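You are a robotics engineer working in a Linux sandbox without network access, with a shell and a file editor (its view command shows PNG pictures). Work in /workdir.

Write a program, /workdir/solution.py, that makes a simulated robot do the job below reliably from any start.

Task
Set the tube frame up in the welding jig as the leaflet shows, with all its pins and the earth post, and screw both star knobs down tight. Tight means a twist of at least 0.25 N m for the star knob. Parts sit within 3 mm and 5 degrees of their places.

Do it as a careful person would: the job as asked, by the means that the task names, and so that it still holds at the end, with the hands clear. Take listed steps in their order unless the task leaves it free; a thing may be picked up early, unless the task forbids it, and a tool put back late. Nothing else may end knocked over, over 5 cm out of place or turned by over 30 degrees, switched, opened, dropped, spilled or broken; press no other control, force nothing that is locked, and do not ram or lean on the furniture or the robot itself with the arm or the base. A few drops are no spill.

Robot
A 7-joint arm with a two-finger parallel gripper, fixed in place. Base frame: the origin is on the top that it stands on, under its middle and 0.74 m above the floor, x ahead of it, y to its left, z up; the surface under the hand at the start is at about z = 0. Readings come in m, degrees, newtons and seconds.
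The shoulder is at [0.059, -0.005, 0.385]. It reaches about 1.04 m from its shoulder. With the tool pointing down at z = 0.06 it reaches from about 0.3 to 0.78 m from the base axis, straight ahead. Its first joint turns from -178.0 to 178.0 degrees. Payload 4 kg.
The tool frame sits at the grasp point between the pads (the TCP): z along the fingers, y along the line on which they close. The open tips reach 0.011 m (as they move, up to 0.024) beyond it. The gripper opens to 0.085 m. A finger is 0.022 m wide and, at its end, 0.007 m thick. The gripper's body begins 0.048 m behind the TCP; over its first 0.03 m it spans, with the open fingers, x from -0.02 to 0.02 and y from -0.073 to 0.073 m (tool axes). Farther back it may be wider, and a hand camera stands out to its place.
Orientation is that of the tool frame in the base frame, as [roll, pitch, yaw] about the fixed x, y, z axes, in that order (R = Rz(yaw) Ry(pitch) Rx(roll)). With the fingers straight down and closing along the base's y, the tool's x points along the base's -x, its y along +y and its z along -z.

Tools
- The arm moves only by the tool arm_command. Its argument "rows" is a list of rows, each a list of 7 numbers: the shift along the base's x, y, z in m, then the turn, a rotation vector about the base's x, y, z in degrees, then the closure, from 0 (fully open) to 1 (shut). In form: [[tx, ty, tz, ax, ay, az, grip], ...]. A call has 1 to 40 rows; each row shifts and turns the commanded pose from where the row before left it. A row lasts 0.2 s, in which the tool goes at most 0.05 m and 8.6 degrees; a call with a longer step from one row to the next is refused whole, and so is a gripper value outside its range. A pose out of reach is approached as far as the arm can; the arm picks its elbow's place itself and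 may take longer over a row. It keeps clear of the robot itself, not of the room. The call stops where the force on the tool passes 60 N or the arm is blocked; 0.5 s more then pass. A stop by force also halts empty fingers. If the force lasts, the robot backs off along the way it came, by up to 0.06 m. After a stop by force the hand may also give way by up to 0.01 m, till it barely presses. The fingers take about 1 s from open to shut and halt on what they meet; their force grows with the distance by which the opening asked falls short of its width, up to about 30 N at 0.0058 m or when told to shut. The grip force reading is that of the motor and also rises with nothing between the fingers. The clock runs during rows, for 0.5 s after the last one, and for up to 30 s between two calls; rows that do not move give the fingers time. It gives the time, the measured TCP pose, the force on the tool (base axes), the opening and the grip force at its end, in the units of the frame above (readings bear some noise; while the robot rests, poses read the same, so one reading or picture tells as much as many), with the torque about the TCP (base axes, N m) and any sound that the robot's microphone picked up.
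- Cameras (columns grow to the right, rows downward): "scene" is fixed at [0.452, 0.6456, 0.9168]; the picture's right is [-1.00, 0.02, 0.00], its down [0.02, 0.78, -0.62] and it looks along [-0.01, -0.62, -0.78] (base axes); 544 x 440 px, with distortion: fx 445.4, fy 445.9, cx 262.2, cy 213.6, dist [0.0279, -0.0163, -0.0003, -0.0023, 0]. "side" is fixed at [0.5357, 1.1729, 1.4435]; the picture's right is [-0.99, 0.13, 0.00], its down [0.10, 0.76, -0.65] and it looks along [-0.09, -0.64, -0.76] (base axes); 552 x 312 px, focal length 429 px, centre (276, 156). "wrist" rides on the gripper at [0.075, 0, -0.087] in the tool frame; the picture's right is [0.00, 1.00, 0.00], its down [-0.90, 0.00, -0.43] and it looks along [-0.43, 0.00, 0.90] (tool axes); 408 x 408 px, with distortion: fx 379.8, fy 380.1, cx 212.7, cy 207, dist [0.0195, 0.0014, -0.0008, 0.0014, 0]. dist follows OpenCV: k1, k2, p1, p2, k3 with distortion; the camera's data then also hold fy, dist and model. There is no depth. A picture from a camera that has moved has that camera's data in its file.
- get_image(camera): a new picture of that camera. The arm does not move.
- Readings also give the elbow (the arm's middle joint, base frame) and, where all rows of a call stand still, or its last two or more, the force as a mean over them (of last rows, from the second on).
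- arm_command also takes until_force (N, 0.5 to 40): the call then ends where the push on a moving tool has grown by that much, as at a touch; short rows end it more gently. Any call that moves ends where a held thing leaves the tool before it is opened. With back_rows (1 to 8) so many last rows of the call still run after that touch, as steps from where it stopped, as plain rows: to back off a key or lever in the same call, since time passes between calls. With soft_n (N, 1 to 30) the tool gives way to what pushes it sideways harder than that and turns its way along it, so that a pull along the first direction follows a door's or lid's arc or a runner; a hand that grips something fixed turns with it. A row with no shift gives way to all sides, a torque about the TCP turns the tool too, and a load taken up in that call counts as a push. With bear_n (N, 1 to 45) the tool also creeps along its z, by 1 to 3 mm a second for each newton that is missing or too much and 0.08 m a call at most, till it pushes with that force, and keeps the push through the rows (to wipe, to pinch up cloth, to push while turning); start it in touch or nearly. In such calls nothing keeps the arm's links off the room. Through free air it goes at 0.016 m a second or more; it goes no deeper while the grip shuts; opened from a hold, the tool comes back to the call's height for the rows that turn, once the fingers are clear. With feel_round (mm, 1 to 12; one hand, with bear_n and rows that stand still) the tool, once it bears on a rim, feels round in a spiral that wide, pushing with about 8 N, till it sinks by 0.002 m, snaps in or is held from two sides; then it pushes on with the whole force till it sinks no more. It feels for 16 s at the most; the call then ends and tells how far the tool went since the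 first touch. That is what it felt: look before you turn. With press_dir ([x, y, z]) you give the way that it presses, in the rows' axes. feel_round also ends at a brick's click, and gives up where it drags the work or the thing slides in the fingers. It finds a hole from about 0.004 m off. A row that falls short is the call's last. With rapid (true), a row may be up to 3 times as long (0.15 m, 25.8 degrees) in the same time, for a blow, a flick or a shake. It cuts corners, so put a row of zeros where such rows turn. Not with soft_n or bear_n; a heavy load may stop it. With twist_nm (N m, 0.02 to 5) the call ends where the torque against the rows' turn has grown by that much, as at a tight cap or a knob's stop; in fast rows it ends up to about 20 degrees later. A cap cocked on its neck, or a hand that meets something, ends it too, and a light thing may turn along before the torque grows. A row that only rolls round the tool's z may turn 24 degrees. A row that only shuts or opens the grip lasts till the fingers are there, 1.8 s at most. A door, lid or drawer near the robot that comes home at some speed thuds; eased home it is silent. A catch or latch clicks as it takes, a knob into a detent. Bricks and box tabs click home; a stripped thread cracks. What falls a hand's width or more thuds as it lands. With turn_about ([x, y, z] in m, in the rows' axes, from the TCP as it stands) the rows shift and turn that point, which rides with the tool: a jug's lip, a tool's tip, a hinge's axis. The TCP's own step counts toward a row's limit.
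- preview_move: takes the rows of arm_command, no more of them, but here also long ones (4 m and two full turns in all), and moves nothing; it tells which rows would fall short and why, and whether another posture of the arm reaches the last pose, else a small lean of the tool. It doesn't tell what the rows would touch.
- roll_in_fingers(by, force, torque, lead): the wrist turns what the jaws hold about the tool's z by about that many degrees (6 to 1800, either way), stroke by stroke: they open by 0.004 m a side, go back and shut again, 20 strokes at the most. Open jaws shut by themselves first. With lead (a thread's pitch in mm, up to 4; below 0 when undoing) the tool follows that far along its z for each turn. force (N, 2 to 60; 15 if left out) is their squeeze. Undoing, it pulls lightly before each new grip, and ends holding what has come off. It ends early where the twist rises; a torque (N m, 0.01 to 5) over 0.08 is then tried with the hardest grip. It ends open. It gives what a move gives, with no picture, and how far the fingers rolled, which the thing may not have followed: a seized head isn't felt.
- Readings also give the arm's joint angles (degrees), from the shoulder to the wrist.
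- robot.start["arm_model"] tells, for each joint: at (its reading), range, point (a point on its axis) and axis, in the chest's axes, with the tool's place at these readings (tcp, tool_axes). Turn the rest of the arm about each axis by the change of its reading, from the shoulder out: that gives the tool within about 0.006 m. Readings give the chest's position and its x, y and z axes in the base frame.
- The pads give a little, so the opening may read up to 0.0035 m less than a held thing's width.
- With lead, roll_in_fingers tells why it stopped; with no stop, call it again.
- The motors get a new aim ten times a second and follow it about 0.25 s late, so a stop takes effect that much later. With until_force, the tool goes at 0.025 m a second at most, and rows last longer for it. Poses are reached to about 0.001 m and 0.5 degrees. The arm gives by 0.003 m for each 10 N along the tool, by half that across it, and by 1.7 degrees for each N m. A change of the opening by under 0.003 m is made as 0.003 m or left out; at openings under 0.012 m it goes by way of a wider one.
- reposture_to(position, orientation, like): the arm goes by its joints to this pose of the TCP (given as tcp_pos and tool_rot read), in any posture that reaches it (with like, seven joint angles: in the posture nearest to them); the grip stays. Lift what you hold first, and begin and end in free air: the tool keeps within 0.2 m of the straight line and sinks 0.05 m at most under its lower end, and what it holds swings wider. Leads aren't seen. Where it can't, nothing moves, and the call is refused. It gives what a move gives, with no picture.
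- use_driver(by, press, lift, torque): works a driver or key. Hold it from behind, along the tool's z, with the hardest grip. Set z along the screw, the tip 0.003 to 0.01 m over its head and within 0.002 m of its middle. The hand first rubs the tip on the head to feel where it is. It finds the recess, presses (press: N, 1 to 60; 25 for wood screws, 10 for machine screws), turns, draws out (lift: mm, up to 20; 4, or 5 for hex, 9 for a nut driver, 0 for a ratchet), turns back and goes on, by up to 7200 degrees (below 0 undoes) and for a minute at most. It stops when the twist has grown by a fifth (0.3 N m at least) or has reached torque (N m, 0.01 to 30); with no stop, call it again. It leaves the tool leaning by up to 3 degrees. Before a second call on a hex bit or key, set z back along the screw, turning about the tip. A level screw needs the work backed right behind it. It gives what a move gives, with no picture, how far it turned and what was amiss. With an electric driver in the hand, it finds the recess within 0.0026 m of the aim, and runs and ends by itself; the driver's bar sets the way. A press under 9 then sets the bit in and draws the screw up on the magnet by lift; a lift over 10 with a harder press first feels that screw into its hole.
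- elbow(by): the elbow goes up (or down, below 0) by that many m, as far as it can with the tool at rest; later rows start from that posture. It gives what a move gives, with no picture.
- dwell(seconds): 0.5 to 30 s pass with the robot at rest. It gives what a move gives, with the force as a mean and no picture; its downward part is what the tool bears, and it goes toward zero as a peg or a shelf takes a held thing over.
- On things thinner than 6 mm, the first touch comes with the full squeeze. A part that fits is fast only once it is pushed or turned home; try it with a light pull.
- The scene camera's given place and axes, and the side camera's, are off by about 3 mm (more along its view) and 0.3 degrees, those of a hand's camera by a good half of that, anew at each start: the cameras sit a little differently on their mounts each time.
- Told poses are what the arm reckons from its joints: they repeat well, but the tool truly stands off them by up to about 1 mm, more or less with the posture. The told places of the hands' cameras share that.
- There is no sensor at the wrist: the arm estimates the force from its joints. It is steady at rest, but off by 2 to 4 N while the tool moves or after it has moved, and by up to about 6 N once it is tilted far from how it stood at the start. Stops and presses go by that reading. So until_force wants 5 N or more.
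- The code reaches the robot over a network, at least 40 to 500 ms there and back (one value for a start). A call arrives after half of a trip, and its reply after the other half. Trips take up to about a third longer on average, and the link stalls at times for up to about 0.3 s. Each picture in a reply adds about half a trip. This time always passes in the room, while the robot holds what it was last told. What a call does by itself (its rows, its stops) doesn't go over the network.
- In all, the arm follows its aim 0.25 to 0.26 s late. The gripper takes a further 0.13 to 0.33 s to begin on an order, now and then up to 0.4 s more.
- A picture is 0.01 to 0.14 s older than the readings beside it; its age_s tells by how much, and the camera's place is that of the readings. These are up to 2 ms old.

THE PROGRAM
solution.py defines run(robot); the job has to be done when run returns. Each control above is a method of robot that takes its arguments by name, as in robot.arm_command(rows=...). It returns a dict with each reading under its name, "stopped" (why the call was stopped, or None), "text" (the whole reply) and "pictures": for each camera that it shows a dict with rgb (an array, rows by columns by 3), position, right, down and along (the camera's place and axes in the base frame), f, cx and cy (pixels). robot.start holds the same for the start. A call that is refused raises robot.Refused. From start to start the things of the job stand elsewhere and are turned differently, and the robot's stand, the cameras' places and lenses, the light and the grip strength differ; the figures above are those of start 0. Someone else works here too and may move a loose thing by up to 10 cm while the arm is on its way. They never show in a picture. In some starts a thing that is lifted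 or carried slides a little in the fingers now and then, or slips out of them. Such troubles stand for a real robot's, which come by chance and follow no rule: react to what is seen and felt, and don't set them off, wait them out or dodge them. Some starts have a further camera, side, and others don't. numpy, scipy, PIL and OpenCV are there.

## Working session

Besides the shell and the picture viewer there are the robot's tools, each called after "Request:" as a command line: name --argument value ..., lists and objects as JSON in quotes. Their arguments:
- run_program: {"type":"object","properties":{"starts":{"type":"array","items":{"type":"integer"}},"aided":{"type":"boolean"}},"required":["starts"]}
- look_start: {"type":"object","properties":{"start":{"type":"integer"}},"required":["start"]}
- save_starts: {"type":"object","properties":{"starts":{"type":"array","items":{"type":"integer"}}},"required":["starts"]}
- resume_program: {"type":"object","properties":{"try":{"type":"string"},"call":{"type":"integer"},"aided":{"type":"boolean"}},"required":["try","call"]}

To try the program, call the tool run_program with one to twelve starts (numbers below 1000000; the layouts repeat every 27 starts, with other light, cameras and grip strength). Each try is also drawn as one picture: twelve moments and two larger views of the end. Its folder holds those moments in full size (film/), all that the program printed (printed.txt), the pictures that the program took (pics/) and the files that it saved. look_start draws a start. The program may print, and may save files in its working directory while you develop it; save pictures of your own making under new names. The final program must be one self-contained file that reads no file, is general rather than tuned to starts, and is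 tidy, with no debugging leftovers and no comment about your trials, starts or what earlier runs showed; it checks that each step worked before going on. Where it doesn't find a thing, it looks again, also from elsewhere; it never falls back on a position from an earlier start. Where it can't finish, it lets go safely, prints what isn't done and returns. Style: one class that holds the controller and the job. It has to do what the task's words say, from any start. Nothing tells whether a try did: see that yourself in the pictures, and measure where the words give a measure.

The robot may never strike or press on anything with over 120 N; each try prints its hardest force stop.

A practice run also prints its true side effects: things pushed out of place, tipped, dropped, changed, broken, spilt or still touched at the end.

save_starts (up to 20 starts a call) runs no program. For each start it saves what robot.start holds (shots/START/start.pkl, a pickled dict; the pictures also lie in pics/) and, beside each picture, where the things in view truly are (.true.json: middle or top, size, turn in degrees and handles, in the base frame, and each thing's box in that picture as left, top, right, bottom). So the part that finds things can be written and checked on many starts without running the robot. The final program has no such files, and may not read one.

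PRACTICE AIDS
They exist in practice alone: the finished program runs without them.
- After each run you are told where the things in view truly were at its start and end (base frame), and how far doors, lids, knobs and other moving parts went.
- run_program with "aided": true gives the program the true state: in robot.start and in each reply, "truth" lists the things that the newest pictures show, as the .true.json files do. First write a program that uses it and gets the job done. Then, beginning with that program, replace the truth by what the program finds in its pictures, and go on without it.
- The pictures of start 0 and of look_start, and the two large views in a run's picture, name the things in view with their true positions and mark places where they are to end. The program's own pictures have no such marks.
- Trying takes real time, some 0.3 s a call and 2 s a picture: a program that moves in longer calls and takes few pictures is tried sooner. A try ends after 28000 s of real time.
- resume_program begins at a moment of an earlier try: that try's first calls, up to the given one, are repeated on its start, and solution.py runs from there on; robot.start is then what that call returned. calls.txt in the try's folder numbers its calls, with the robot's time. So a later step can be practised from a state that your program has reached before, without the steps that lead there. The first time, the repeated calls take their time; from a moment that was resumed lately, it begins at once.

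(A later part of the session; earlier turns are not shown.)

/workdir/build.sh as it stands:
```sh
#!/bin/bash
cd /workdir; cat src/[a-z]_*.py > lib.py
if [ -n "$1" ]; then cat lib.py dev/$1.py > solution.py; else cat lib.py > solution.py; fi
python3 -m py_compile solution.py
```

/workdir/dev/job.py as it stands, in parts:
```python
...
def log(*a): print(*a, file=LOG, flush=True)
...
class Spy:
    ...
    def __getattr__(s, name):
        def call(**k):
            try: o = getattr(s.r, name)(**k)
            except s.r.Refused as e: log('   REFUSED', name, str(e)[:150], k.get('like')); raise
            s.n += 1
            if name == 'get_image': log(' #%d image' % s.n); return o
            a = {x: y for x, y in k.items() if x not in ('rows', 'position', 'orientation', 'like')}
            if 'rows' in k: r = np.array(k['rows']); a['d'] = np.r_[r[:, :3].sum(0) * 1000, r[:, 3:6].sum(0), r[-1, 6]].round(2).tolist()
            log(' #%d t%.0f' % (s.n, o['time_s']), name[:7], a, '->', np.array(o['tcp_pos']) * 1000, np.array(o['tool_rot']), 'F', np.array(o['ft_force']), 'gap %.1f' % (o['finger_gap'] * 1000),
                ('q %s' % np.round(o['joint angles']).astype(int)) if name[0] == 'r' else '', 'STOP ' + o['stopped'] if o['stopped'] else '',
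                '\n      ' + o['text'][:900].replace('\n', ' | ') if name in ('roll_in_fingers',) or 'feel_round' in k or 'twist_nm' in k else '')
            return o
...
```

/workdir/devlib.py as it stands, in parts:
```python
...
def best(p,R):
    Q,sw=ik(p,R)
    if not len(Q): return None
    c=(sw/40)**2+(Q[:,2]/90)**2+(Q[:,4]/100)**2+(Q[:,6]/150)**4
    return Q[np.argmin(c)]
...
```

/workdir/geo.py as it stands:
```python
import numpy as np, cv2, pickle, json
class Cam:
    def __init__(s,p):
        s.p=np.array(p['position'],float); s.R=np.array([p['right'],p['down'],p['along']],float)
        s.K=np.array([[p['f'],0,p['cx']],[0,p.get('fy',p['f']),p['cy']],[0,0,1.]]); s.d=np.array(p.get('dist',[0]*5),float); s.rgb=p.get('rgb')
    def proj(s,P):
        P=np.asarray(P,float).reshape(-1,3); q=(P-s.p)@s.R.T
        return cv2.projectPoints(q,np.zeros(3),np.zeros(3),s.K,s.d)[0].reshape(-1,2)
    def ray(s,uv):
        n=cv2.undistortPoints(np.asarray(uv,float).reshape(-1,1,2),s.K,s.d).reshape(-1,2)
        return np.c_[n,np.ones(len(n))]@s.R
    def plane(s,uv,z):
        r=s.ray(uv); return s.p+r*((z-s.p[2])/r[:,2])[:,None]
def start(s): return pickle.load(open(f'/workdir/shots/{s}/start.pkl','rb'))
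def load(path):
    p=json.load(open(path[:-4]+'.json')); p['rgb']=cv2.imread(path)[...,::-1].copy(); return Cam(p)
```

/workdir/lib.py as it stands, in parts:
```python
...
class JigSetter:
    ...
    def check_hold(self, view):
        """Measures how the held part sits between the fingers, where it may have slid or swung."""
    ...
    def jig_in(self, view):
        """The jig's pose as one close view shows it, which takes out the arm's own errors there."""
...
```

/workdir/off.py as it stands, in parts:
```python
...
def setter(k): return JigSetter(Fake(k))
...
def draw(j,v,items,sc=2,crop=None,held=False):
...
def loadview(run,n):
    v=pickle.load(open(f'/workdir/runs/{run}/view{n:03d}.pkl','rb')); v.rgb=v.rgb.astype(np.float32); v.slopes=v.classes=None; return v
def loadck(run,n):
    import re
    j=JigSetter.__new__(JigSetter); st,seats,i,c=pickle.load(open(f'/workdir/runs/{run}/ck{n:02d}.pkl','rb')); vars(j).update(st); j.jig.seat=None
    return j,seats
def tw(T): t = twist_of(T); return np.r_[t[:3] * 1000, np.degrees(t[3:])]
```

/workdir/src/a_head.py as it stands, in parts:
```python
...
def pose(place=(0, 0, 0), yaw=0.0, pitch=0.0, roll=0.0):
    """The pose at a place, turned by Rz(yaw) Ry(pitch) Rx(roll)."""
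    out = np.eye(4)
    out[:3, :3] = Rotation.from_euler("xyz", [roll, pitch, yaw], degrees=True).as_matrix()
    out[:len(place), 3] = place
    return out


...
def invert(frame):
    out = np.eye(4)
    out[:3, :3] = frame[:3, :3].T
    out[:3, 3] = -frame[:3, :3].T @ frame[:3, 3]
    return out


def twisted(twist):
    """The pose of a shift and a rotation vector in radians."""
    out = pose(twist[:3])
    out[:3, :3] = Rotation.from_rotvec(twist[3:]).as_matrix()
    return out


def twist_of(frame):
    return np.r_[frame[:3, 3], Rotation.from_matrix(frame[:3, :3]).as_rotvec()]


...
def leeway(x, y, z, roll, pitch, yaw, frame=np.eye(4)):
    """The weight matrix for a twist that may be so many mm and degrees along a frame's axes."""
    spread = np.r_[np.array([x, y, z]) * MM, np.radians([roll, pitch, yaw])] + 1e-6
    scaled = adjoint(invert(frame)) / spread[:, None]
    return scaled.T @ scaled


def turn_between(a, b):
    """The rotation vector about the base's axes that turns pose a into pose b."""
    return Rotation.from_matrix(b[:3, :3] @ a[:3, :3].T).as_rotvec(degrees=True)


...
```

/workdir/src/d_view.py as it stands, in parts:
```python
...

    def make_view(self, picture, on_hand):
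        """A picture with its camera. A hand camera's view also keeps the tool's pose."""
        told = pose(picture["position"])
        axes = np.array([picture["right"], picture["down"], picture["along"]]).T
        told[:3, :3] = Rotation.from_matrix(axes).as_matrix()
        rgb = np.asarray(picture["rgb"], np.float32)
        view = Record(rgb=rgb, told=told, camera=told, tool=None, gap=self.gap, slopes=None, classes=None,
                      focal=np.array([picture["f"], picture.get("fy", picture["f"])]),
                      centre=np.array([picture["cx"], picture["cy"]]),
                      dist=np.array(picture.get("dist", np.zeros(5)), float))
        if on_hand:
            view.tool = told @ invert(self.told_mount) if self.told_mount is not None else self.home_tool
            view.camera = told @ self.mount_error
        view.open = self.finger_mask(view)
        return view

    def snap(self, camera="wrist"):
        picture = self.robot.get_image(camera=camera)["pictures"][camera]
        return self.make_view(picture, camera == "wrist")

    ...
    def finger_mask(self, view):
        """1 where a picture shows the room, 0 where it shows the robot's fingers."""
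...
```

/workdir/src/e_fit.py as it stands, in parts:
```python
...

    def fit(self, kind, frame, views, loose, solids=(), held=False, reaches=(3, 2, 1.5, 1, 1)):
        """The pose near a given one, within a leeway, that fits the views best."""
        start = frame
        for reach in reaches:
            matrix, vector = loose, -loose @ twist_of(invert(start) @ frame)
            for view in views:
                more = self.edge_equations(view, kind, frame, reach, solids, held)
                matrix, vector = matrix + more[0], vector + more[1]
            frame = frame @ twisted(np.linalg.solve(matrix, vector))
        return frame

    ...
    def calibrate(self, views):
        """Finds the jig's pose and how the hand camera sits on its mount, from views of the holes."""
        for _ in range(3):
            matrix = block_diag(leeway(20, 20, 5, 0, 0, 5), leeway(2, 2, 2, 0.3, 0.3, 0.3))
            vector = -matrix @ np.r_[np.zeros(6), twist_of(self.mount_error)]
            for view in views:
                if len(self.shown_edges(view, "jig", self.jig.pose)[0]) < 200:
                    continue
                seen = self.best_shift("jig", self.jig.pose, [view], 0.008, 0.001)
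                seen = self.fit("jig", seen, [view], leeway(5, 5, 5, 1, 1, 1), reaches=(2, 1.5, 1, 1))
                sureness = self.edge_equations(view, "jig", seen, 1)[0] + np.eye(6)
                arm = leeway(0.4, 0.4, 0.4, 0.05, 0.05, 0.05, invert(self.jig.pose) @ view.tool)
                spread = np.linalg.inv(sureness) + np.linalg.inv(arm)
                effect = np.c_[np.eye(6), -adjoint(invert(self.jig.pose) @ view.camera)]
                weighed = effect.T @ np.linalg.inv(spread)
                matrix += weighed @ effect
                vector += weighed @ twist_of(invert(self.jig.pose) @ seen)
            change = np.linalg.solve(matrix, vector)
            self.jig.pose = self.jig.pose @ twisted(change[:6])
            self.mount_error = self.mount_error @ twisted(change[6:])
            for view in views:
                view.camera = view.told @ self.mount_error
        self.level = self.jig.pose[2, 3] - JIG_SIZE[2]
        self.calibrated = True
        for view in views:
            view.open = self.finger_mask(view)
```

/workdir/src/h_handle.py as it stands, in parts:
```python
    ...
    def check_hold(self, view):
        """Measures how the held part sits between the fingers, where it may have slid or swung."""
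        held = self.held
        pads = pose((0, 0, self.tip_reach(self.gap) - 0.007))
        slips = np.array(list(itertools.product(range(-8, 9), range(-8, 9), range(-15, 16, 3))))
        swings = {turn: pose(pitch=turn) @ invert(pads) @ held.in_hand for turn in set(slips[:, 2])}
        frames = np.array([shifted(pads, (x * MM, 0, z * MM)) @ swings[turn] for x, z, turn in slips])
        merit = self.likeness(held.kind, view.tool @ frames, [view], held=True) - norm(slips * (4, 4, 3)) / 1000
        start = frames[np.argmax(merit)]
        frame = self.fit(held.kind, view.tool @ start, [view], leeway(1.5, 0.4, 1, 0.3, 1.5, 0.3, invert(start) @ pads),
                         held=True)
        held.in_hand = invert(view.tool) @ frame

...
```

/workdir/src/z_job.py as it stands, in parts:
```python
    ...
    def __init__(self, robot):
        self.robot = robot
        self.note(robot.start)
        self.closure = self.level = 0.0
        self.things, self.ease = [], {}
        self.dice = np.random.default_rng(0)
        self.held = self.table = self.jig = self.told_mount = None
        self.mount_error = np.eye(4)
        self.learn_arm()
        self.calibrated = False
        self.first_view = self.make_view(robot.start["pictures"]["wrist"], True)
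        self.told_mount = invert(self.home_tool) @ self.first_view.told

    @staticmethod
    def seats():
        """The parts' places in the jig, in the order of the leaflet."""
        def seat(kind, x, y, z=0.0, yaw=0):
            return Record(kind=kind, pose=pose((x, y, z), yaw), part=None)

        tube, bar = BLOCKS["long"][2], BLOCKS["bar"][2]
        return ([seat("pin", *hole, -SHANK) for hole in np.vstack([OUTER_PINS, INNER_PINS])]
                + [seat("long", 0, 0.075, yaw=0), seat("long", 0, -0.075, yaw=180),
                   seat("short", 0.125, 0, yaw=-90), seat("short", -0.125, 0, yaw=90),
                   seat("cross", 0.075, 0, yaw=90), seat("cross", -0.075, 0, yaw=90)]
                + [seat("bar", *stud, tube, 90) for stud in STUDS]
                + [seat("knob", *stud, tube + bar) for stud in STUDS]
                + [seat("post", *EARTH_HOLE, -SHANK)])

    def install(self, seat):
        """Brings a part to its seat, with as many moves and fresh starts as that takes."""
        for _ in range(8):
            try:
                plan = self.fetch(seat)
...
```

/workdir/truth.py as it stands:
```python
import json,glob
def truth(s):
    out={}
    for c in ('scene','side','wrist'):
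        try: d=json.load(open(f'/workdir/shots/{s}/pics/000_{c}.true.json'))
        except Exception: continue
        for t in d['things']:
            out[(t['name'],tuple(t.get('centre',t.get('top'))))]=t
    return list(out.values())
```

Request:
run_program --starts '[24,3]'

```text
start 24: the program ran to its end; ended at 377 s after 192 calls; force stops 0; side effects: none; picture: runs/014_start24/film.png
truly, at the start (base frame, m): short mitred tube middle [0.2, -0.229, 0.013], turned -10.0 degrees; long mitred tube middle [0.314, -0.099, 0.013], turned 1.0 degrees; cross tube middle [0.373, -0.284, 0.013], turned 0.0 degrees; clamp bar middle [0.416, 0.301, 0.006], turned -76.0 degrees; short mitred tube middle [0.2, -0.302, 0.013], turned 8.0 degrees; long mitred tube middle [0.287, -0.167, 0.013], turned -1.0 degrees; cross tube middle [0.549, -0.254, 0.013], turned -122.0 degrees; clamp bar middle [0.387, 0.437, 0.006], turned -168.0 degrees; stop pin middle [0.175, 0.689, 0.02], turned -89.0 degrees; stop pin middle [0.604, 0.513, 0.02], turned 154.0 degrees; stop pin middle [0.592, 0.388, 0.02], turned 168.0 degrees; stop pin middle [0.314, 0.615, 0.02], turned 42.0 degrees; stop pin middle [0.486, 0.528, 0.02], turned -42.0 degrees; stop pin middle [0.517, 0.341, 0.02], turned -60.0 degrees; stop pin middle [0.167, 0.45, 0.02], turned 175.0 degrees; stop pin middle [0.247, 0.344, 0.02], turned -135.0 degrees
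truly, at the end (base frame, m): short mitred tube middle [0.2, -0.229, 0.013], turned -10.0 degrees; long mitred tube middle [0.346, 0.15, 0.053], turned 90.0 degrees; cross tube middle [0.373, -0.284, 0.013], turned 0.0 degrees; clamp bar middle [0.416, 0.301, 0.006], turned -76.0 degrees; short mitred tube middle [0.2, -0.302, 0.013], turned 8.0 degrees; long mitred tube middle [0.288, -0.167, 0.013], turned 0.0 degrees; cross tube middle [0.549, -0.254, 0.013], turned -122.0 degrees; clamp bar middle [0.387, 0.437, 0.006], turned -168.0 degrees; stop pin middle [0.27, 0.3, 0.042], turned -104.0 degrees; stop pin middle [0.27, 0.25, 0.042], turned 154.0 degrees; stop pin middle [0.37, 0.25, 0.042], turned -177.0 degrees; stop pin middle [0.27, 0.0, 0.042], turned -48.0 degrees; stop pin middle [0.27, 0.05, 0.042], turned 18.0 degrees; stop pin middle [0.17, 0.25, 0.042], turned -45.0 degrees; stop pin middle [0.37, 0.05, 0.042], turned 101.0 degrees; stop pin middle [0.17, 0.05, 0.042], turned 165.0 degrees
long: it is not between the fingers
FAILED at seat 9 <run_path>.Setback: it is not between the fingers
real 480 calls 192

start 3: the program ran to its end; ended at 310 s after 153 calls; force stops 0; side effects: jig pin3 is still touched; picture: runs/014_start3/film.png
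truly, at the start (base frame, m): short mitred tube middle [0.109, -0.35, 0.013], turned -35.0 degrees; long mitred tube middle [0.214, -0.27, 0.013], turned -42.0 degrees; cross tube middle [0.167, -0.519, 0.013], turned -154.0 degrees; clamp bar middle [0.553, 0.057, 0.006], turned -49.0 degrees; short mitred tube middle [0.034, -0.464, 0.013], turned -163.0 degrees; long mitred tube middle [0.212, -0.358, 0.013], turned -42.0 degrees; cross tube middle [0.224, -0.599, 0.013], turned 73.0 degrees; clamp bar middle [0.639, 0.079, 0.006], turned -41.0 degrees; stop pin middle [0.655, -0.029, 0.02], turned -61.0 degrees; stop pin middle [0.37, 0.231, 0.02], turned 147.0 degrees; stop pin middle [0.512, 0.172, 0.02], turned -174.0 degrees; stop pin middle [0.845, 0.011, 0.02], turned -123.0 degrees; stop pin middle [0.804, 0.047, 0.02], turned -72.0 degrees; stop pin middle [0.575, 0.362, 0.02], turned 8.0 degrees; stop pin middle [0.754, 0.194, 0.02], turned -180.0 degrees; stop pin middle [0.367, 0.164, 0.02], turned -18.0 degrees
truly, at the end (base frame, m): short mitred tube middle [0.109, -0.35, 0.013], turned -35.0 degrees; long mitred tube middle [0.214, -0.27, 0.013], turned -42.0 degrees; cross tube middle [0.167, -0.519, 0.013], turned -154.0 degrees; clamp bar middle [0.553, 0.057, 0.006], turned -49.0 degrees; short mitred tube middle [0.034, -0.464, 0.013], turned -163.0 degrees; long mitred tube middle [0.212, -0.358, 0.013], turned -42.0 degrees; cross tube middle [0.224, -0.599, 0.013], turned 73.0 degrees; clamp bar middle [0.639, 0.079, 0.006], turned -41.0 degrees; stop pin middle [0.368, 0.057, 0.042], turned -43.0 degrees; stop pin middle [0.51, -0.085, 0.042], turned 102.0 degrees; stop pin middle [0.368, -0.226, 0.042], turned 141.0 degrees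; stop pin middle [0.474, 0.022, 0.042], turned -124.0 degrees; stop pin middle [0.297, -0.156, 0.042], turned -88.0 degrees; stop pin middle [0.439, -0.014, 0.042], turned -21.0 degrees; stop pin middle [0.262, -0.191, 0.042], turned 90.0 degrees; stop pin middle [0.227, -0.085, 0.042], turned -78.0 degrees
pin: it stopped 5 mm short of its place
FAILED at seat 7 <run_path>.Setback: it stopped 5 mm short of its place
real 404 calls 153
```

```bash
cd /workdir && cat > brief.py <<'EOF'
import sys,re
# usage: brief.py RUN [from_seat [to_seat]] : short log
run=sys.argv[1]; a=int(sys.argv[2]) if len(sys.argv)>2 else 0; b=int(sys.argv[3]) if len(sys.argv)>3 else 99
on=False; L=open(f'/workdir/runs/{run}/log.txt').read().split('\n')
for i,l in enumerate(L):
    m=re.match(r'=== SEAT (\d+)',l)
    if m: on=a<=int(m.group(1))<=b
    if not on or l.startswith('      e') or l.startswith('  ') and not l.startswith('   REF') and not l.startswith('      '): continue
    if l.startswith(' #'):
        if 'STOP' in l or "'until_force': 20" in l or 'roll' in l or 'feel_round' in l:
            l=re.sub(r"'d': \[.*?\]",'',l); l=re.sub(r'-> \[.*?\] \[.*?\]','',l); l=l.replace('arm_com','').replace("'until_force'",'uf').replace('stopped in','').replace('the force on the','')[:110]+(L[i+1][5:] if L[i+1].startswith('      e') else '')
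        else: continue
    print(re.sub(r' +',' ',l.replace('array','').replace("'",''))[:int(sys.argv[4]) if len(sys.argv)>4 else 170])
EOF
python3 brief.py 014_start3 4; sed -n '/=== SEAT 9/,/Traceback/p' runs/014_start24/log.txt | cut -c1-200 | grep -v '^      e'; python3 brief.py 014_start24 0 8 | grep -E "HOLD|uf"
```

```text
=== SEAT 4 pin [100. 0. -18.] call 88
PLAN 0.6s (pin, upright, ([804.16, 47.24, 0.07]), seat, cost 1.4, tilt, 5, 5, open 42, hand, ([-2.82, -0. , 45.2 ]), 1)
RELOC 0.3s True pin upright [804.62 47.26 0.07] yaw -0.0 score 1.43
HOLD [-1.63 0.5 0.29 0.11 -0.35 -0. ] like 0.67
JIG [ 0.17 -0.22 -0.3 -0. 0.01 0.01]
 #103 t219 {uf: 20, } F [-1.1 -2.4 0.9] gap 24.0 e [-1.27 -0.28 0.65] [-0.07 0.08 -0.08]
=== SEAT 5 pin [150. 0. -18.] call 106
PLAN 0.9s (pin, upright, ([754.75, 194.55, 0.07]), seat, cost 1.4, tilt, 5, 5, open 42, hand, ([-2.82, -0. , 45.2 ]), 1)
RELOC 0.2s True pin upright [754.89 194.52 0.07] yaw -0.0 score 1.41
HOLD [-1.05 0.51 -0.13 0.06 -0.51 -0. ] like 0.58
JIG [-0.02 -0.24 -0.22 -0. 0. 0.01]
 #120 t251 {uf: 20, } F [-2.5 0. 2.4] gap 23.5 e [-0.92 0.8 1.02] [-0.02 0.14 -0.19]
=== SEAT 6 pin [-100. 0. -18.] call 123
PLAN 1.5s (pin, upright, ([575.56, 361.81, 0.07]), seat, cost 1.0, tilt, 0, 0, open 42, hand, ([ 0. , -0. , 44.41]), 1)
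RELOC 0.1s True pin upright [575.13 361.71 0.07] yaw -0.0 score 1.36
HOLD [-1.65 0.54 0.28 0.2 -0.3 -0.01] like 0.61
JIG [-0.14 -0.03 -0.17 -0.01 0. 0.03]
 #136 t280 {uf: 20, } F [-0.9 -2.9 2. ] gap 24.0 e [-1.25 -0.58 0.45] [-0.3 0.2 0.15]
=== SEAT 7 pin [-150. 0. -18.] call 139
PLAN 0.4s (pin, upright, ([844.87, 11.13, 0.07]), seat, cost 1.9, tilt, 17, 17, open 42, hand, ([-9.9 , -0. , 45.66]), 1)
RELOC 0.1s True pin upright [844.92 10.63 0.07] yaw -0.0 score 1.34
HOLD [ 1.22 0.33 -3.19 0.03 -0.07 0. ] like 0.46
JIG [-0.11 -0. -0.14 0. -0. -0.02]
 #153 t310 {uf: 20, } F [-2.6 0.2 11.8] gap 23.5 e [-0.29 0.18 5.5 ] [-0.06 0.17 -0.04]
Traceback (most recent call last):
<run_path>.Setback: it stopped 5 mm short of its place


=== SEAT 9 long [  0. -75.   0.] call 184
PLAN 1.7s ('long', 'upright', array([ 286.17, -165.89,    0.33]), 'spot', 'cost 4.3', 'tilt', 0, 0, 'open 43', 'hand', array([ 0.  , -0.  , 31.34]), 1)
 #185 t366 arm_com {'d': [0.0, 0.0, 0.0, 0.0, 0.0, 0.0, 0.5]} -> [344.4 151.8 161.2] [-179.9    0.2   90.2] F [ 0.5  0.2 -0.7] gap 43.7   
 #186 t368 repostu {} -> [361.6 -19.8 136.4] [-179.9    0.    44.8] F [-0.5  0.  -0.3] gap 43.7 q [ -5  30  -1 133   2  17  47]  
 #187 t370 repostu {} -> [ 285.9 -165.9  116.5] [179.8   0.   -0.7] F [1.5 0.7 0.3] gap 43.7 q [-35  33   1 138  -4   9  39]  
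 #188 image
RELOC 0.3s True long upright [ 284.65 -166.34    0.33] yaw 179.7 score 1.27
 #189 t372 arm_com {'d': [-1.52, -0.45, -25.0, -0.0, 0.0, 0.17, 0.5]} -> [ 284.4 -166.    91.5] [179.8   0.1  -0.6] F [-0.1  0.   1.3] gap 43.7   
 #190 t375 arm_com {'until_force': 8, 'd': [0.0, 0.0, -60.0, 0.0, 0.0, 0.0, 0.5]} -> [ 284.3 -166.3   31.4] [179.8   0.1  -0.6] F [-0.5 -0.8  1.3] gap 43.7   
 #191 t376 arm_com {'d': [0.0, 0.0, 0.0, 0.0, 0.0, 0.0, 1.0]} -> [ 284.3 -166.3   31.5] [179.8   0.   -0.3] F [-0.2 -1.   2. ] gap 25.1   
 #192 t377 arm_com {'d': [0.0, 0.0, 85.0, 0.0, 0.0, 0.0, 1.0]} -> [ 284.8 -166.1   91.1] [179.7  -0.1  -0.1] F [-0.7 -0.7 -0.9] gap 0.0  STOP stopped in row 5: the held thing left the tool; the comman
Traceback (most recent call last):
HOLD [ 0.31 0.48 -0.01 0.14 -0.32 -0.07] like 0.50
 #46 t127 {uf: 20, } F [ 3.8 -0.8 4.8] gap 23.9 e [1.24 0.02 1.05] [-0.15 -0.3 0.15]
HOLD [ 0.01 0.56 -0.17 -0.03 -0.19 0. ] like 0.53
 #61 t152 {uf: 20, } F [ 3.8 -1. 2. ] gap 23.9 e [ 0.95 -0.43 1. ] [ 0.11 -0.12 -0.02]
HOLD [ 0.11 0.58 0.62 0. -0.35 -0.01] like 0.57
 #77 t177 {uf: 20, } F [ 1.3 -3.2 1.3] gap 23.9 e [ 0.24 -0.58 0.54] [-0.08 -0.07 0.12]
HOLD [ 1.5 0.32 -0.94 -0.04 -0.1 0.01] like 0.53
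 #95 t207 {uf: 20, } F [2.9 1. 3.3] gap 23.9 e [1.52 0.38 2.02] [ 0.33 -0.24 -0.04]
HOLD [ 2.72 0.38 -1.42 0.08 0.05 0. ] like 0.47
 #113 t239 {uf: 20, } F [1.6 0.6 6.6] gap 23.9 e [1.4 0.55 1.88] [ 0.25 -0.06 0.2 ]
HOLD [ 0.35 0.51 -0.21 -0.12 -0.57 0.03] like 0.56
 #130 t271 {uf: 20, } F [ 1.1 -3.1 5.5] gap 23.9 e [ 1.25 -0.62 1.27] [-0.02 -0.12 0.08]
HOLD [ 1.04 0.49 -1.03 0.04 -0.81 0.01] like 0.63
 #148 t304 {uf: 20, } F [ 2. -0.4 6.1] gap 23.9 e [1.32 0.27 2.26] [ 0.24 -0.04 -0.18]
HOLD [ 0.5 0.6 -0.18 0. -0.56 0.01] like 0.55
 #165 t333 {uf: 20, } F [ 2.6 -1.7 3.4] gap 23.6 e [ 1. -0. 1.] [-0.01 -0.11 0.16]
HOLD [-1.02 0.15 5.36 0.01 -0.27 0. ] like 0.46
 #181 t360 {uf: 20, } F [-0.6 -0.9 -2.5] gap 24.7 e [-0.14 0.13 -0.15] [-0.27 0.11 0.11]
```

```bash
cd /workdir && sed -n '/=== SEAT 4/,/=== SEAT 6/p' runs/014_start3/log.txt | cut -c1-150 | sed -E "s/'d': \[[^]]*\]//; s/ +/ /g" | awk '/^ e/{printf " %s\n",$0;next}{printf "\n%s",$0}' | grep -v '^$' | cut -c1-190; sed -n '/=== SEAT 4/,/=== SEAT 5/p' runs/014_start24/log.txt | cut -c1-150 | sed -E "s/'d': \[[^]]*\]//; s/ +/ /g" | awk '/^ e/{printf " %s\n",$0;next}{printf "\n%s",$0}' | grep -v '^$' | cut -c1-190
```

```text
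=== SEAT 4 pin [100. 0. -18.] call 88
PLAN 0.6s ('pin', 'upright', array([804.16, 47.24, 0.07]), 'seat', 'cost 1.4', 'tilt', 5, 5, 'open 42', 'hand', array([-2.82, -0. , 45.2 ]), 1)
 #89 t192 arm_com {} -> [510.8 -84.5 151.1] [179.8 -0.2 -15.3] F [-0.3 -0.4 -2. ] gap 41.6   e [0.15 0.01 0.24] [-0.05 0.11 -0.26]
 #90 t195 repostu {} -> [697. -36.9 140.6] [179.7 -2.5 -7.5] F [ 0.2 -0.3 -2.5] gap 41.6 q [-3 58 0 63 0 57 -4] 
 #91 t198 repostu {} -> [802.7 47.3 130.4] [179.8 -4.9 -0.1] F [-0.1 -1.4 -2.4] gap 41.6 q [ 4 76 0 23 1 76 -4] 
 #92 image
RELOC 0.3s True pin upright [804.62 47.26 0.07] yaw -0.0 score 1.43
 #93 t200 arm_com {} -> [803.3 47.2 105.3] [179.8 -4.9 -0.1] F [-0.2 -0.1 0.7] gap 41.6   e [-0.19 -0.06 -0.04] [-0.2 0.1 -0.11]
 #94 t203 arm_com {'until_force': 8, } -> [803.3 47.3 45.4] [179.8 -4.9 -0.1] F [ 1.6 -1.2 0.3] gap 41  e [-0.19 0.04 0.06] [-0.2 0.1 -0.11]
 #95 t204 arm_com {} -> [803.4 47.3 45.7] [179.8 -4.9 -0.1] F [ 1.5 -1.4 0.6] gap 24.0   e [-0.09 0.04 0.36] [-0.2 0.1 -0.11]
 #96 t206 arm_com {} -> [803.7 47.2 130.6] [179.8 -4.9 -0.1] F [ 0.7 -0.1 -4.1] gap 24.0   e [ 0.21 -0.06 0.26] [-0.2 0.1 -0.11]
 #97 t209 repostu {} -> [708.7 42.3 257.7] [179.9 -4.6 -0.2] F [ 1.2 -0.7 -3.9] gap 24.0 q [ 10 50 14 56 -11 70 2] 
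 #98 t212 repostu {} -> [ 541.8 -137. 182.5] [-178.2 -5.1 -10.2] F [ 1.1 -0.8 -2.3] gap 24.0 q [-13 38 7 99 -11 39 16] 
 #99 t214 repostu {} -> [ 295.7 -155. 152.2] [179.9 -5. -15. ] F [ 2.8 0.1 -2.3] gap 24.0 q [-36 25 0 141 -10 10 30] 
 #100 t216 arm_com {} -> [ 295.9 -154.9 109. ] [179.9 -5. -15. ] F [ 1.5 -0.6 -1.1] gap 24.0   e [-0.32 0.17 -0.4 ] [-0.12 -0.07 0. ]
 #101 image
HOLD [-1.63 0.5 0.29 0.11 -0.35 -0. ] like 0.67
JIG [ 0.17 -0.22 -0.3 -0. 0.01 0.01]
 #102 t217 arm_com {} -> [ 298.5 -154.5 90.5] [180. -5.4 -15. ] F [-0.3 -0.1 -2.9] gap 24.0   e [0.5 0.26 0.35] [ 0.07 -0.17 0.04]
 #103 t219 arm_com {'until_force': 20, } -> [ 296.6 -155.1 67.8] [179.8 -5.2 -15.1] F [-1.1 -2.4 0.  e [-1.27 -0.28 0.65] [-0.07 0.08 -0.08]
 #104 t221 arm_com {} -> [ 296.6 -155.1 67.7] [179.8 -5.2 -15.1] F [ 1.8 -0.5 -1.1] gap 32.7   e [-1.27 -0.28 0.55] [-0.07 0.08 -0.08]
 #105 t223 arm_com {} -> [ 297.7 -154.6 152.4] [179.8 -5.2 -15.1] F [ 0.7 -0.1 -2.9] gap 32.7   e [-0.17 0.22 0.25] [-0.07 0.08 -0.08]
 #106 image
=== SEAT 5 pin [150. 0. -18.] call 106
PLAN 0.9s ('pin', 'upright', array([754.75, 194.55, 0.07]), 'seat', 'cost 1.4', 'tilt', 5, 5, 'open 42', 'hand', array([-2.82, -0. , 45.2 ]), 1)
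 #107 t225 arm_com {} -> [ 297.6 -154.6 152.1] [179.8 -5.2 -15.1] F [ 0.6 -0.1 -2.9] gap 41.6   e [-0.27 0.22 -0.05] [-0.07 0.08 -0.08]
 #108 t228 repostu {} -> [607.1 -75.7 133.1] [-178.3 -5.5 1.1] F [-1.2 -0.9 -2.2] gap 41.6 q [-9 47 0 90 -4 38 14] 
 #109 t231 repostu {} -> [753.8 194.7 130.7] [180. -5.1 15. ] F [ 1.1 -1.7 -2.1] gap 41.6 q [16 69 2 38 -2 67 0] 
 #110 image
RELOC 0.2s True pin upright [754.89 194.52 0.07] yaw -0.0 score 1.41
 #111 t233 arm_com {} -> [754. 194.2 105.5] [-179.9 -5.1 15. ] F [ 0.2 -0.5 -0.1] gap 41.6   e [ 0.2 -0.03 0.16] [ 0.12 -0.07 0.02]
 #112 t236 arm_com {'until_force': 8, } -> [753.7 194.1 45.4] [-179.9 -5. 15. ] F [-0.3 -0.6 -0.2] ga  e [-0.1 -0.13 0.06] [0.1 0.03 0.02]
 #113 t238 arm_com {} -> [753.7 194.1 45.5] [-179.9 -5.1 15. ] F [-0.3 -0.5 -0.2] gap 23.5   e [-0.1 -0.13 0.16] [ 0.12 -0.07 0.02]
 #114 t240 arm_com {} -> [753.6 194.1 130.4] [-179.9 -5. 15. ] F [ 0.7 -1.4 -1.9] gap 23.5   e [-0.2 -0.13 0.06] [0.1 0.03 0.02]
 #115 t243 repostu {} -> [ 599.7 -105.5 131.5] [-178.5 -4.3 -27.2] F [ 2. 1.2 -1.9] gap 23.5 q [-7 48 7 90 -9 39 -8] 
 #116 t246 repostu {} -> [ 261.6 -189.5 152.3] [179.8 -5.1 -74.7] F [ 2.2 0.2 -2.3] gap 23.5 q [-30 25 13 141 -14 10 -19] 
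 #117 t248 arm_com {} -> [ 261.8 -188.7 109.3] [179.8 -5.1 -75.2] F [ 1. 0. -1.2] gap 23.5   e [-0. 0.84 -0.1 ] [-0.15 0.17 -0.21]
 #118 image
HOLD [-1.05 0.51 -0.13 0.06 -0.51 -0. ] like 0.58
JIG [-0.02 -0.24 -0.22 -0. 0. 0.01]
 #119 t249 arm_com {} -> [ 262.3 -189.7 89.6] [-179.8 -5.3 -75.2] F [ 1.6 -1.6 -2.1] gap 23.5  e [-0.47 0.48 0.03] [ 0.27 -0.19 -0.15]
 #120 t251 arm_com {'until_force': 20, } -> [ 261.7 -189.6 67.6] [179.8 -5.5 -75.2] F [-2.5 0. 2.  e [-0.92 0.8 1.02] [-0.02 0.14 -0.19]
 #121 t253 arm_com {} -> [ 261.6 -189.6 67.6] [179.9 -5.6 -75.2] F [ 0.1 0.5 -1.3] gap 32.7   e [-1.02 0.8 1.02] [-0.09 0.02 -0.18]
 #122 t255 arm_com {} -> [ 262.8 -190. 151.8] [-180. -5.6 -75.2] F [ 0.2 -0.5 -2.1] gap 32.7   e [0.18 0.4 0.22] [-0.07 -0.07 -0.17]
 #123 image
=== SEAT 6 pin [-100. 0. -18.] call 123
=== SEAT 4 pin [100. 0. -18.] call 98
PLAN 1.3s ('pin', 'upright', array([484.64, 529.7 , 0.33]), 'seat', 'cost 1.7', 'tilt', -10, -10, 'open 42', 'hand', array([ 5.74, -0. , 45.64]), 1
 #99 t213 arm_com {} -> [366.6 249.2 149.5] [-179.8 -0.2 45.1] F [ 0.3 0. -1.7] gap 42.2   e [-0.38 -0.12 0.02] [ 0.26 -0.03 0.06]
 #100 t216 repostu {} -> [474.5 407.7 137.8] [-179.1 4.2 20.2] F [-0.4 -1.3 0.2] gap 42.2 q [ 40 55 -7 70 4 58 -26] 
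 #101 t218 repostu {} -> [486.7 530.2 131.3] [-179.9 9.9 0. ] F [ 0. -0.8 0.7] gap 42.2 q [ 47 75 -5 26 -2 86 -48] 
 #102 image
RELOC 0.3s True pin upright [483.71 529.23 0.33] yaw -0.0 score 1.43
 #103 t220 arm_com {} -> [485.6 529.4 106. ] [-179.9 10. 0. ] F [0.5 0.4 2.5] gap 42.2   e [-0.38 0.16 -0.28] [ 0.1 0. -0.11]
 #104 t223 arm_com {'until_force': 8, } -> [485.8 529.3 46. ] [-179.9 10. 0. ] F [ 0.7 -0.1 1.3] ga  e [-0.18 0.06 -0.28] [ 0.1 0. -0.11]
 #105 t225 arm_com {} -> [485.8 529.2 46.2] [-179.9 10. 0. ] F [ 0.7 -0.4 1.7] gap 23.9   e [-0.18 -0.04 -0.08] [ 0.1 0. -0.11]
 #106 t227 arm_com {} -> [485.8 529. 131.6] [-179.9 10. 0. ] F [-0.1 -0.7 -1.4] gap 23.9   e [-0.18 -0.24 0.32] [ 0.1 0. -0.11]
 #107 t229 repostu {} -> [435.4 467.3 263.4] [179.7 10. 0. ] F [-0.6 1.4 -0.2] gap 23.9 q [ 42 53 -15 52 4 83 -52] 
 #108 t231 repostu {} -> [426.4 253. 181.4] [175.5 6.5 29.3] F [0.6 1.7 0.1] gap 23.9 q [ 32 39 -7 97 10 52 -16] 
 #109 t234 repostu {} -> [270. 52.7 152.8] [180. 10. 59.8] F [ 1.5 -0.1 -0.9] gap 23.9 q [ 22 26 0 141 16 22 22] 
 #110 t235 arm_com {} -> [269.5 52.8 110.1] [180. 10. 59.8] F [0.2 0.1 0.2] gap 23.9   e [-0.23 0.3 0.1 ] [-0. 0. -0.3]
 #111 image
HOLD [ 2.72 0.38 -1.42 0.08 0.05 0. ] like 0.47
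JIG [-0.29 0.08 -0.09 0. 0. 0.01]
 #112 t237 arm_com {} -> [267.4 49.4 89.3] [180. 10. 60.3] F [ 1.1 -1. -0.4] gap 23.9   e [-0.47 -0.51 0.08] [0.08 0.04 0.2 ]
 #113 t239 arm_com {'until_force': 20, } -> [269.3 50.4 68.1] [180. 9.8 60.3] F [1.6 0.6 6.6] gap  e [1.4 0.55 1.88] [ 0.25 -0.06 0.2 ]
 #114 t241 arm_com {} -> [269.3 50.4 68. ] [-180. 10. 60.3] F [-0.5 -0.9 2. ] gap 31.9   e [1.4 0.55 1.78] [0.08 0.04 0.2 ]
 #115 t243 arm_com {} -> [267.6 49.3 151.4] [-180. 10. 60.3] F [ 0.5 -1. -0.9] gap 31.9   e [-0.3 -0.55 0.18] [0.08 0.04 0.2 ]
 #116 image
=== SEAT 5 pin [150. 0. -18.] call 116
```

```bash
cd /workdir && cat > t12.py <<'EOF'
from off import *
for k in (3,24,0,5,7):
    j=setter(k); s=j.robot.start
    print(k,tw(invert(j.tool)@j.home_tool),tw(j.told_mount)[:3], s['tcp_pos'],s['tool_rot'], s['arm_model']['tcp'],s['chest position'])
v=loadview('014_start3',101); print(v.tool[:3,3]*1000, '295.9 -154.9 109.')
v=loadview('014_start24',111); print(v.tool[:3,3]*1000, '269.5 52.8 110.1')
p=j.robot.start['pictures']['wrist']; print({k:v for k,v in p.items() if k!='rgb'})
EOF
python3 t12.py
```

```text
3 [-0.0456  0.0258  0.1    -0.0115 -0.0115  0.0115] [ 74.3282   0.4768 -87.1148] [0.371, 0.2277, 0.3134] [180.0, 0.0, -180.0] [0.371, 0.2278, -0.0715] [-0.0, 0.0, 0.3848]
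24 [ 0.1136  0.1835  0.1    -0.0028 -0.0172  0.0109] [ 75.5582   0.5706 -87.0226] [0.4578, 0.0356, 0.3748] [-180.0, 0.0, -179.8] [0.4578, 0.0355, -0.01] [-0.0001, 0.0001, 0.3847]
0 [-0.2516  0.0027 -0.1    -0.0172 -0.0057 -0.0057] [ 75.6429  -0.669  -87.0078] [0.4863, -0.2422, 0.3513] [180.0, 0.0, 180.0] [0.4865, -0.2421, -0.0334] [0.0001, -0.0, 0.3848]
5 [ 0.1288 -0.0248  0.     -0.0458 -0.0458 -0.0401] [ 74.9008   0.7471 -87.3594] [0.4379, 0.3223, 0.3823] [180.0, 0.0, -180.0] [0.438, 0.3221, -0.0025] [-0.0001, -0.0, 0.3848]
7 [-0.1     0.      0.0002 -0.0343  0.0141  0.0459] [ 74.8687  -0.9077 -87.1129] [0.2957, 0.3885, 0.3282] [-180.0, 0.1, -180.0] [0.2958, 0.3885, -0.0567] [0.0, -0.0, 0.3849]
[ 297.5486 -154.4414  109.2541] 295.9 -154.9 109.
[268.2313  52.8933 110.3153] 269.5 52.8 110.1
{'position': array([0.2208, 0.3876, 0.4152]), 'right': array([ 0.0004,  1.    , -0.0004]), 'down': array([ 0.9019, -0.0002,  0.432 ]), 'along': array([ 0.432 , -0.0005, -0.9019]), 'f': 379.8, 'cx': 212.7, 'cy': 207.0, 'fy': 380.1, 'dist': array([ 0.0195,  0.0014, -0.0008,  0.0014,  0.    ]), 'model': 'radial', 'age_s': 0.034}
```

```bash
cd /workdir && cat > t13.py <<'EOF'
from off import *
import re,sys
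def pairs(run):
    out=[]; last=None
    for l in open(f'runs/{run}/log.txt'):
        m=re.search(r'-> \[(.*?)\] \[(.*?)\]',l)
        if m: p=np.array(m.group(1).split(),float)/1000; r=np.array(m.group(2).split(),float); last=pose(p,*r[::-1])
        m=re.match(r' #(\d+) image',l)
        if m: out.append((last,loadview(run,int(m.group(1))).told))
    return out
if __name__=='__main__':
  for run in ('014_start3','014_start24'):
    P=pairs(run)
    A=np.vstack([np.c_[T[:3,:3],np.eye(3)] for T,C in P]); b=np.concatenate([C[:3,3]-T[:3,3] for T,C in P])
    x=np.linalg.lstsq(A,b,rcond=None)[0]; print(run,'mount',x[:3]*1000,'base offset',x[3:]*1000,'rms',(A@x-b).std()*1000)
    x=np.linalg.lstsq(A[:,:3],b,rcond=None)[0]; print('   rigid only rms',(A[:,:3]@x-b).std()*1000)
    M=invert(P[0][0])@P[0][1]
    b=np.concatenate([turn_between(T@M,C) for T,C in P])
    x=np.linalg.lstsq(A,b,rcond=None)[0]; print('   rot: mount',x[:3],'base',x[3:],'rms',(A@x-b).std(), 'rigid only',(A[:,:3]@np.linalg.lstsq(A[:,:3],b,rcond=None)[0]-b).std())
    print('   mount rot',Rotation.from_matrix((M@twisted(np.r_[0,0,0,M[:3,:3].T@np.radians(x[:3])]))[:3,:3]).as_euler('xyz',degrees=True))
EOF
python3 t13.py
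```

```text
014_start3 mount [ 75.0021   0.1325 -87.367 ] base offset [ 0.7655  0.4012 -0.1804] rms 0.19790971440656663
   rigid only rms 0.36356038801280016
   rot: mount [ 0.0723 -0.0421  0.0044] base [-0.0654  0.0113 -0.0683] rms 0.0330250380799602 rigid only 0.041817689391392986
   mount rot [-25.4768   0.0035  90.0213]
014_start24 mount [ 75.0515  -0.0222 -87.328 ] base offset [-0.5224  0.5995 -0.1909] rms 0.1647597999467896
   rigid only rms 0.3882685810404127
   rot: mount [-0.0168  0.0168  0.0991] base [-0.0198 -0.0126  0.0529] rms 0.031230054760854813 rigid only 0.033934686524688076
   mount rot [-25.4944   0.0102  90.0494]
```

```bash
cd /workdir && python3 - <<'EOF'
p='src/d_view.py'; s=open(p).read()
i=s.index("    def make_view"); j=s.index("    def snap")
s=s[:i]+'''    @staticmethod
    def told_camera(picture):
        camera = pose(picture["position"])
        axes = np.array([picture["right"], picture["down"], picture["along"]]).T
        camera[:3, :3] = Rotation.from_matrix(axes).as_matrix()
        return camera

    def make_view(self, picture, on_hand):
        """A picture with its camera. A hand camera's view also keeps the tool's pose."""
        view = Record(rgb=np.asarray(picture["rgb"], np.float32), gap=self.gap, slopes=None, classes=None,
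                      tool=self.tool if on_hand else None,
                      camera=self.tool @ self.mount if on_hand else self.told_camera(picture),
                      focal=np.array([picture["f"], picture.get("fy", picture["f"])]),
                      centre=np.array([picture["cx"], picture["cy"]]),
                      dist=np.array(picture.get("dist", np.zeros(5)), float))
        view.open = self.finger_mask(view)
        return view

'''+s[j:]
s=s.replace("self.told_mount","self.mount")
open(p,'w').write(s)
p='src/e_fit.py'; s=open(p).read()
s=s.replace("twist_of(self.mount_error)]","twist_of(invert(self.told_mount) @ self.mount)]")
s=s.replace("self.mount_error = self.mount_error @ twisted(change[6:])","self.mount = self.mount @ twisted(change[6:])")
s=s.replace("view.camera = view.told @ self.mount_error","view.camera = view.tool @ self.mount")
open(p,'w').write(s)
p='src/z_job.py'; s=open(p).read()
s=s.replace("self.held = self.table = self.jig = self.told_mount = None\n        self.mount_error = np.eye(4)\n","self.held = self.table = self.jig = None\n        self.mount = self.told_mount = invert(self.tool) @ self.told_camera(robot.start[\"pictures\"][\"wrist\"])\n")
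s=s.replace("        self.told_mount = invert(self.home_tool) @ self.first_view.told\n","")
open(p,'w').write(s)
EOF
./build.sh; cat > t14.py <<'EOF'
from t13 import *
import re
for run in ('014_start3','014_start24'):
    j,_=loadck(run,0); P=pairs(run)
    ns=sorted(int(p[-7:-4]) for p in glob.glob(f'runs/{run}/view*.pkl'))
    V=[loadview(run,n) for n in ns]
    j.mount=j.told_mount
    for v,(T,C) in zip(V,P): v.tool=T; v.camera=T@j.mount
    c0=int(re.search(r'SEAT 0 .* call (\d+)',open(f'runs/{run}/log.txt').read()).group(1))
    S=[v for v,n in zip(V,ns) if n<=c0]; old=j.jig.pose.copy(); things=j.things; j.things=[j.jig]
    j.calibrate(S); j.calibrate(S)
    print(run,'mount',j.mount[:3,3]*1000,'rot',tw(invert(j.told_mount)@j.mount)[3:],'jig',j.jig.pose[:3,3]*1000,'was',old[:3,3]*1000)
    for v in V: v.camera=v.tool@j.mount
    last=None
    for v,n in zip(V,ns):
        if n<=c0: continue
        if v.held is None: last=v; continue
        j.things=v.things; j.things[0]=j.jig; j.held=v.held; pre=v.held.in_hand; j.gap=v.gap
        j.check_hold(v); r=j.jig_in(v)
        print(n,'HOLD',tw(pose((0,0,-0.017))@j.held.in_hand@invert(pre)@pose((0,0,0.017))).round(2),'JIG',tw(invert(v.tool)@r@invert(j.jig.pose)@v.tool)[:3].round(2))
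EOF
python3 t14.py
```

```text
014_start3 mount [ 74.6685   1.3005 -87.6627] rot [-0.1002  0.2178  0.03  ] jig [367.4351 -84.863   39.8808] was [368.2143 -84.7086  40.0703]
36 HOLD [-0.88  0.4   0.93  0.17 -0.35 -0.05] JIG [-0.13  0.47 -0.13]
52 HOLD [-0.95  0.35  3.73  0.02 -0.26 -0.  ] JIG [-0.08  0.25 -0.26]
67 HOLD [-1.25  0.36  0.72 -0.09 -0.35 -0.01] JIG [0.01 0.1  0.16]
83 HOLD [-1.14  0.39  0.25  0.09 -0.37 -0.  ] JIG [-0.19 -0.06 -0.07]
101 HOLD [-0.9   0.37  0.39  0.09 -0.33  0.  ] JIG [ 0.12  0.06 -0.17]
118 HOLD [-0.51  0.38  0.23  0.03 -0.4  -0.  ] JIG [ 0.01 -0.13 -0.23]
134 HOLD [-0.87  0.42  0.29  0.17 -0.31 -0.  ] JIG [ 0.14  0.09 -0.11]
151 HOLD [ 2.1   0.25 -3.22  0.03 -0.31  0.01] JIG [ 0.04  0.02 -0.15]
014_start24 mount [ 75.5594  -0.3522 -88.2591] rot [-0.1482  0.1303  0.0241] jig [269.0751 150.1359  40.7915] was [268.5243 150.6944  40.3288]
44 HOLD [-0.14  0.05 -0.65  0.12 -0.37 -0.07] JIG [ 0.21 -0.12 -0.18]
59 HOLD [-0.73  0.1  -0.42 -0.03 -0.1  -0.  ] JIG [-0.51  0.63 -0.11]
75 HOLD [-0.26  0.15 -0.13 -0.   -0.42 -0.  ] JIG [ 0.13  0.01 -0.02]
93 HOLD [ 0.06  0.02 -0.34 -0.28 -0.35  0.  ] JIG [ 0.16  0.36 -0.4 ]
111 HOLD [ 1.02  0.09 -0.52 -0.12 -0.47  0.02] JIG [ 0.17  0.03 -0.12]
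128 HOLD [-0.71  0.13 -0.08 -0.13 -0.61  0.02] JIG [ 0.03 -0.24  0.07]
146 HOLD [-0.19  0.11 -0.62 -0.   -0.39 -0.  ] JIG [-0.27  0.52 -0.01]
163 HOLD [-0.15  0.16 -0.54 -0.04 -0.52 -0.  ] JIG [-0.41  0.45 -0.18]
179 HOLD [-0.    0.13  1.24  0.01 -0.46  0.02] JIG [-0.06  0.1   0.09]
```

```bash
cd /workdir && python3 - <<'EOF'
p='src/e_fit.py'; s=open(p).read()
s=s.replace('''    def fit(self, kind, frame, views, loose, solids=(), held=False, reaches=(3, 2, 1.5, 1, 1)):
        """The pose near a given one, within a leeway, that fits the views best."""
        start = frame
''','''    def fit(self, kind, frame, views, loose, solids=(), held=False, reaches=(3, 2, 1.5, 1, 1), expected=None):
        """The pose near a given one, within a leeway of the expected one, that fits the views best."""
        start = frame if expected is None else expected
''')
open(p,'w').write(s)
p='src/h_handle.py'; s=open(p).read()
i=s.index("        start = frames[np.argmax(merit)]"); j=s.index("        held.in_hand = invert(view.tool) @ frame")
s=s[:i]+'''        loose = leeway(0.6, 0.2, 0.4, 0.1, 0.6, 0.1, invert(held.in_hand) @ pads)
        frame = self.fit(held.kind, view.tool @ frames[np.argmax(merit)], [view], loose, held=True,
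                         reaches=(2, 2, 1.5, 1, 1), expected=view.tool @ held.in_hand)
'''+s[j:]
open(p,'w').write(s)
EOF
./build.sh; cat >> t14.py <<'EOF'
        if v.held.kind=='long':
            a=draw(j,v,[('long',v.tool@pre)],2,None,True); b=draw(j,v,[('long',v.tool@j.held.in_hand)],2,None,True)
            c=draw(j,last,[(t.kind,t.pose) for t in last.things if t.kind=='long'],2)
            cv2.imwrite('v/a.png',np.hstack([c,a,b]))
EOF
python3 t14.py | cut -c1-60
```

```text
014_start3 mount [ 74.6685   1.3005 -87.6627] rot [-0.1002  
36 HOLD [-0.43  0.33  0.26  0.02 -0.41 -0.01] JIG [-0.13  0.
52 HOLD [ 0.97  0.25  0.43  0.   -0.84  0.  ] JIG [-0.08  0.
67 HOLD [-0.7   0.3  -0.02 -0.01 -0.41  0.  ] JIG [0.01 0.1 
83 HOLD [-0.93  0.36 -0.02  0.02 -0.32  0.  ] JIG [-0.19 -0.
101 HOLD [-0.62  0.36  0.    0.02 -0.36  0.  ] JIG [ 0.12  0
118 HOLD [-0.32  0.35 -0.03  0.01 -0.4   0.  ] JIG [ 0.01 -0
134 HOLD [-0.58  0.41 -0.05  0.02 -0.22  0.  ] JIG [ 0.14  0
151 HOLD [ 0.05  0.25  0.02  0.01 -0.11  0.  ] JIG [ 0.04  0
014_start24 mount [ 75.5594  -0.3522 -88.2591] rot [-0.1482 
44 HOLD [-0.37  0.01 -0.3   0.02 -0.15 -0.01] JIG [ 0.21 -0.
59 HOLD [-0.76  0.09 -0.35 -0.   -0.05  0.  ] JIG [-0.51  0.
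75 HOLD [-0.2   0.14 -0.19 -0.   -0.34 -0.  ] JIG [ 0.13  0.
93 HOLD [-0.09  0.02 -0.12 -0.03 -0.07  0.  ] JIG [ 0.16  0.
111 HOLD [ 0.62  0.1  -0.   -0.01 -0.29  0.  ] JIG [ 0.17  0
128 HOLD [-0.61  0.12 -0.15 -0.02 -0.34  0.  ] JIG [ 0.03 -0
146 HOLD [-0.45  0.11 -0.21 -0.   -0.21 -0.  ] JIG [-0.27  0
163 HOLD [-0.39  0.14 -0.19 -0.   -0.32 -0.  ] JIG [-0.41  0
179 HOLD [ 0.01  0.09  0.32  0.   -0.62  0.02] JIG [-0.06  0
```

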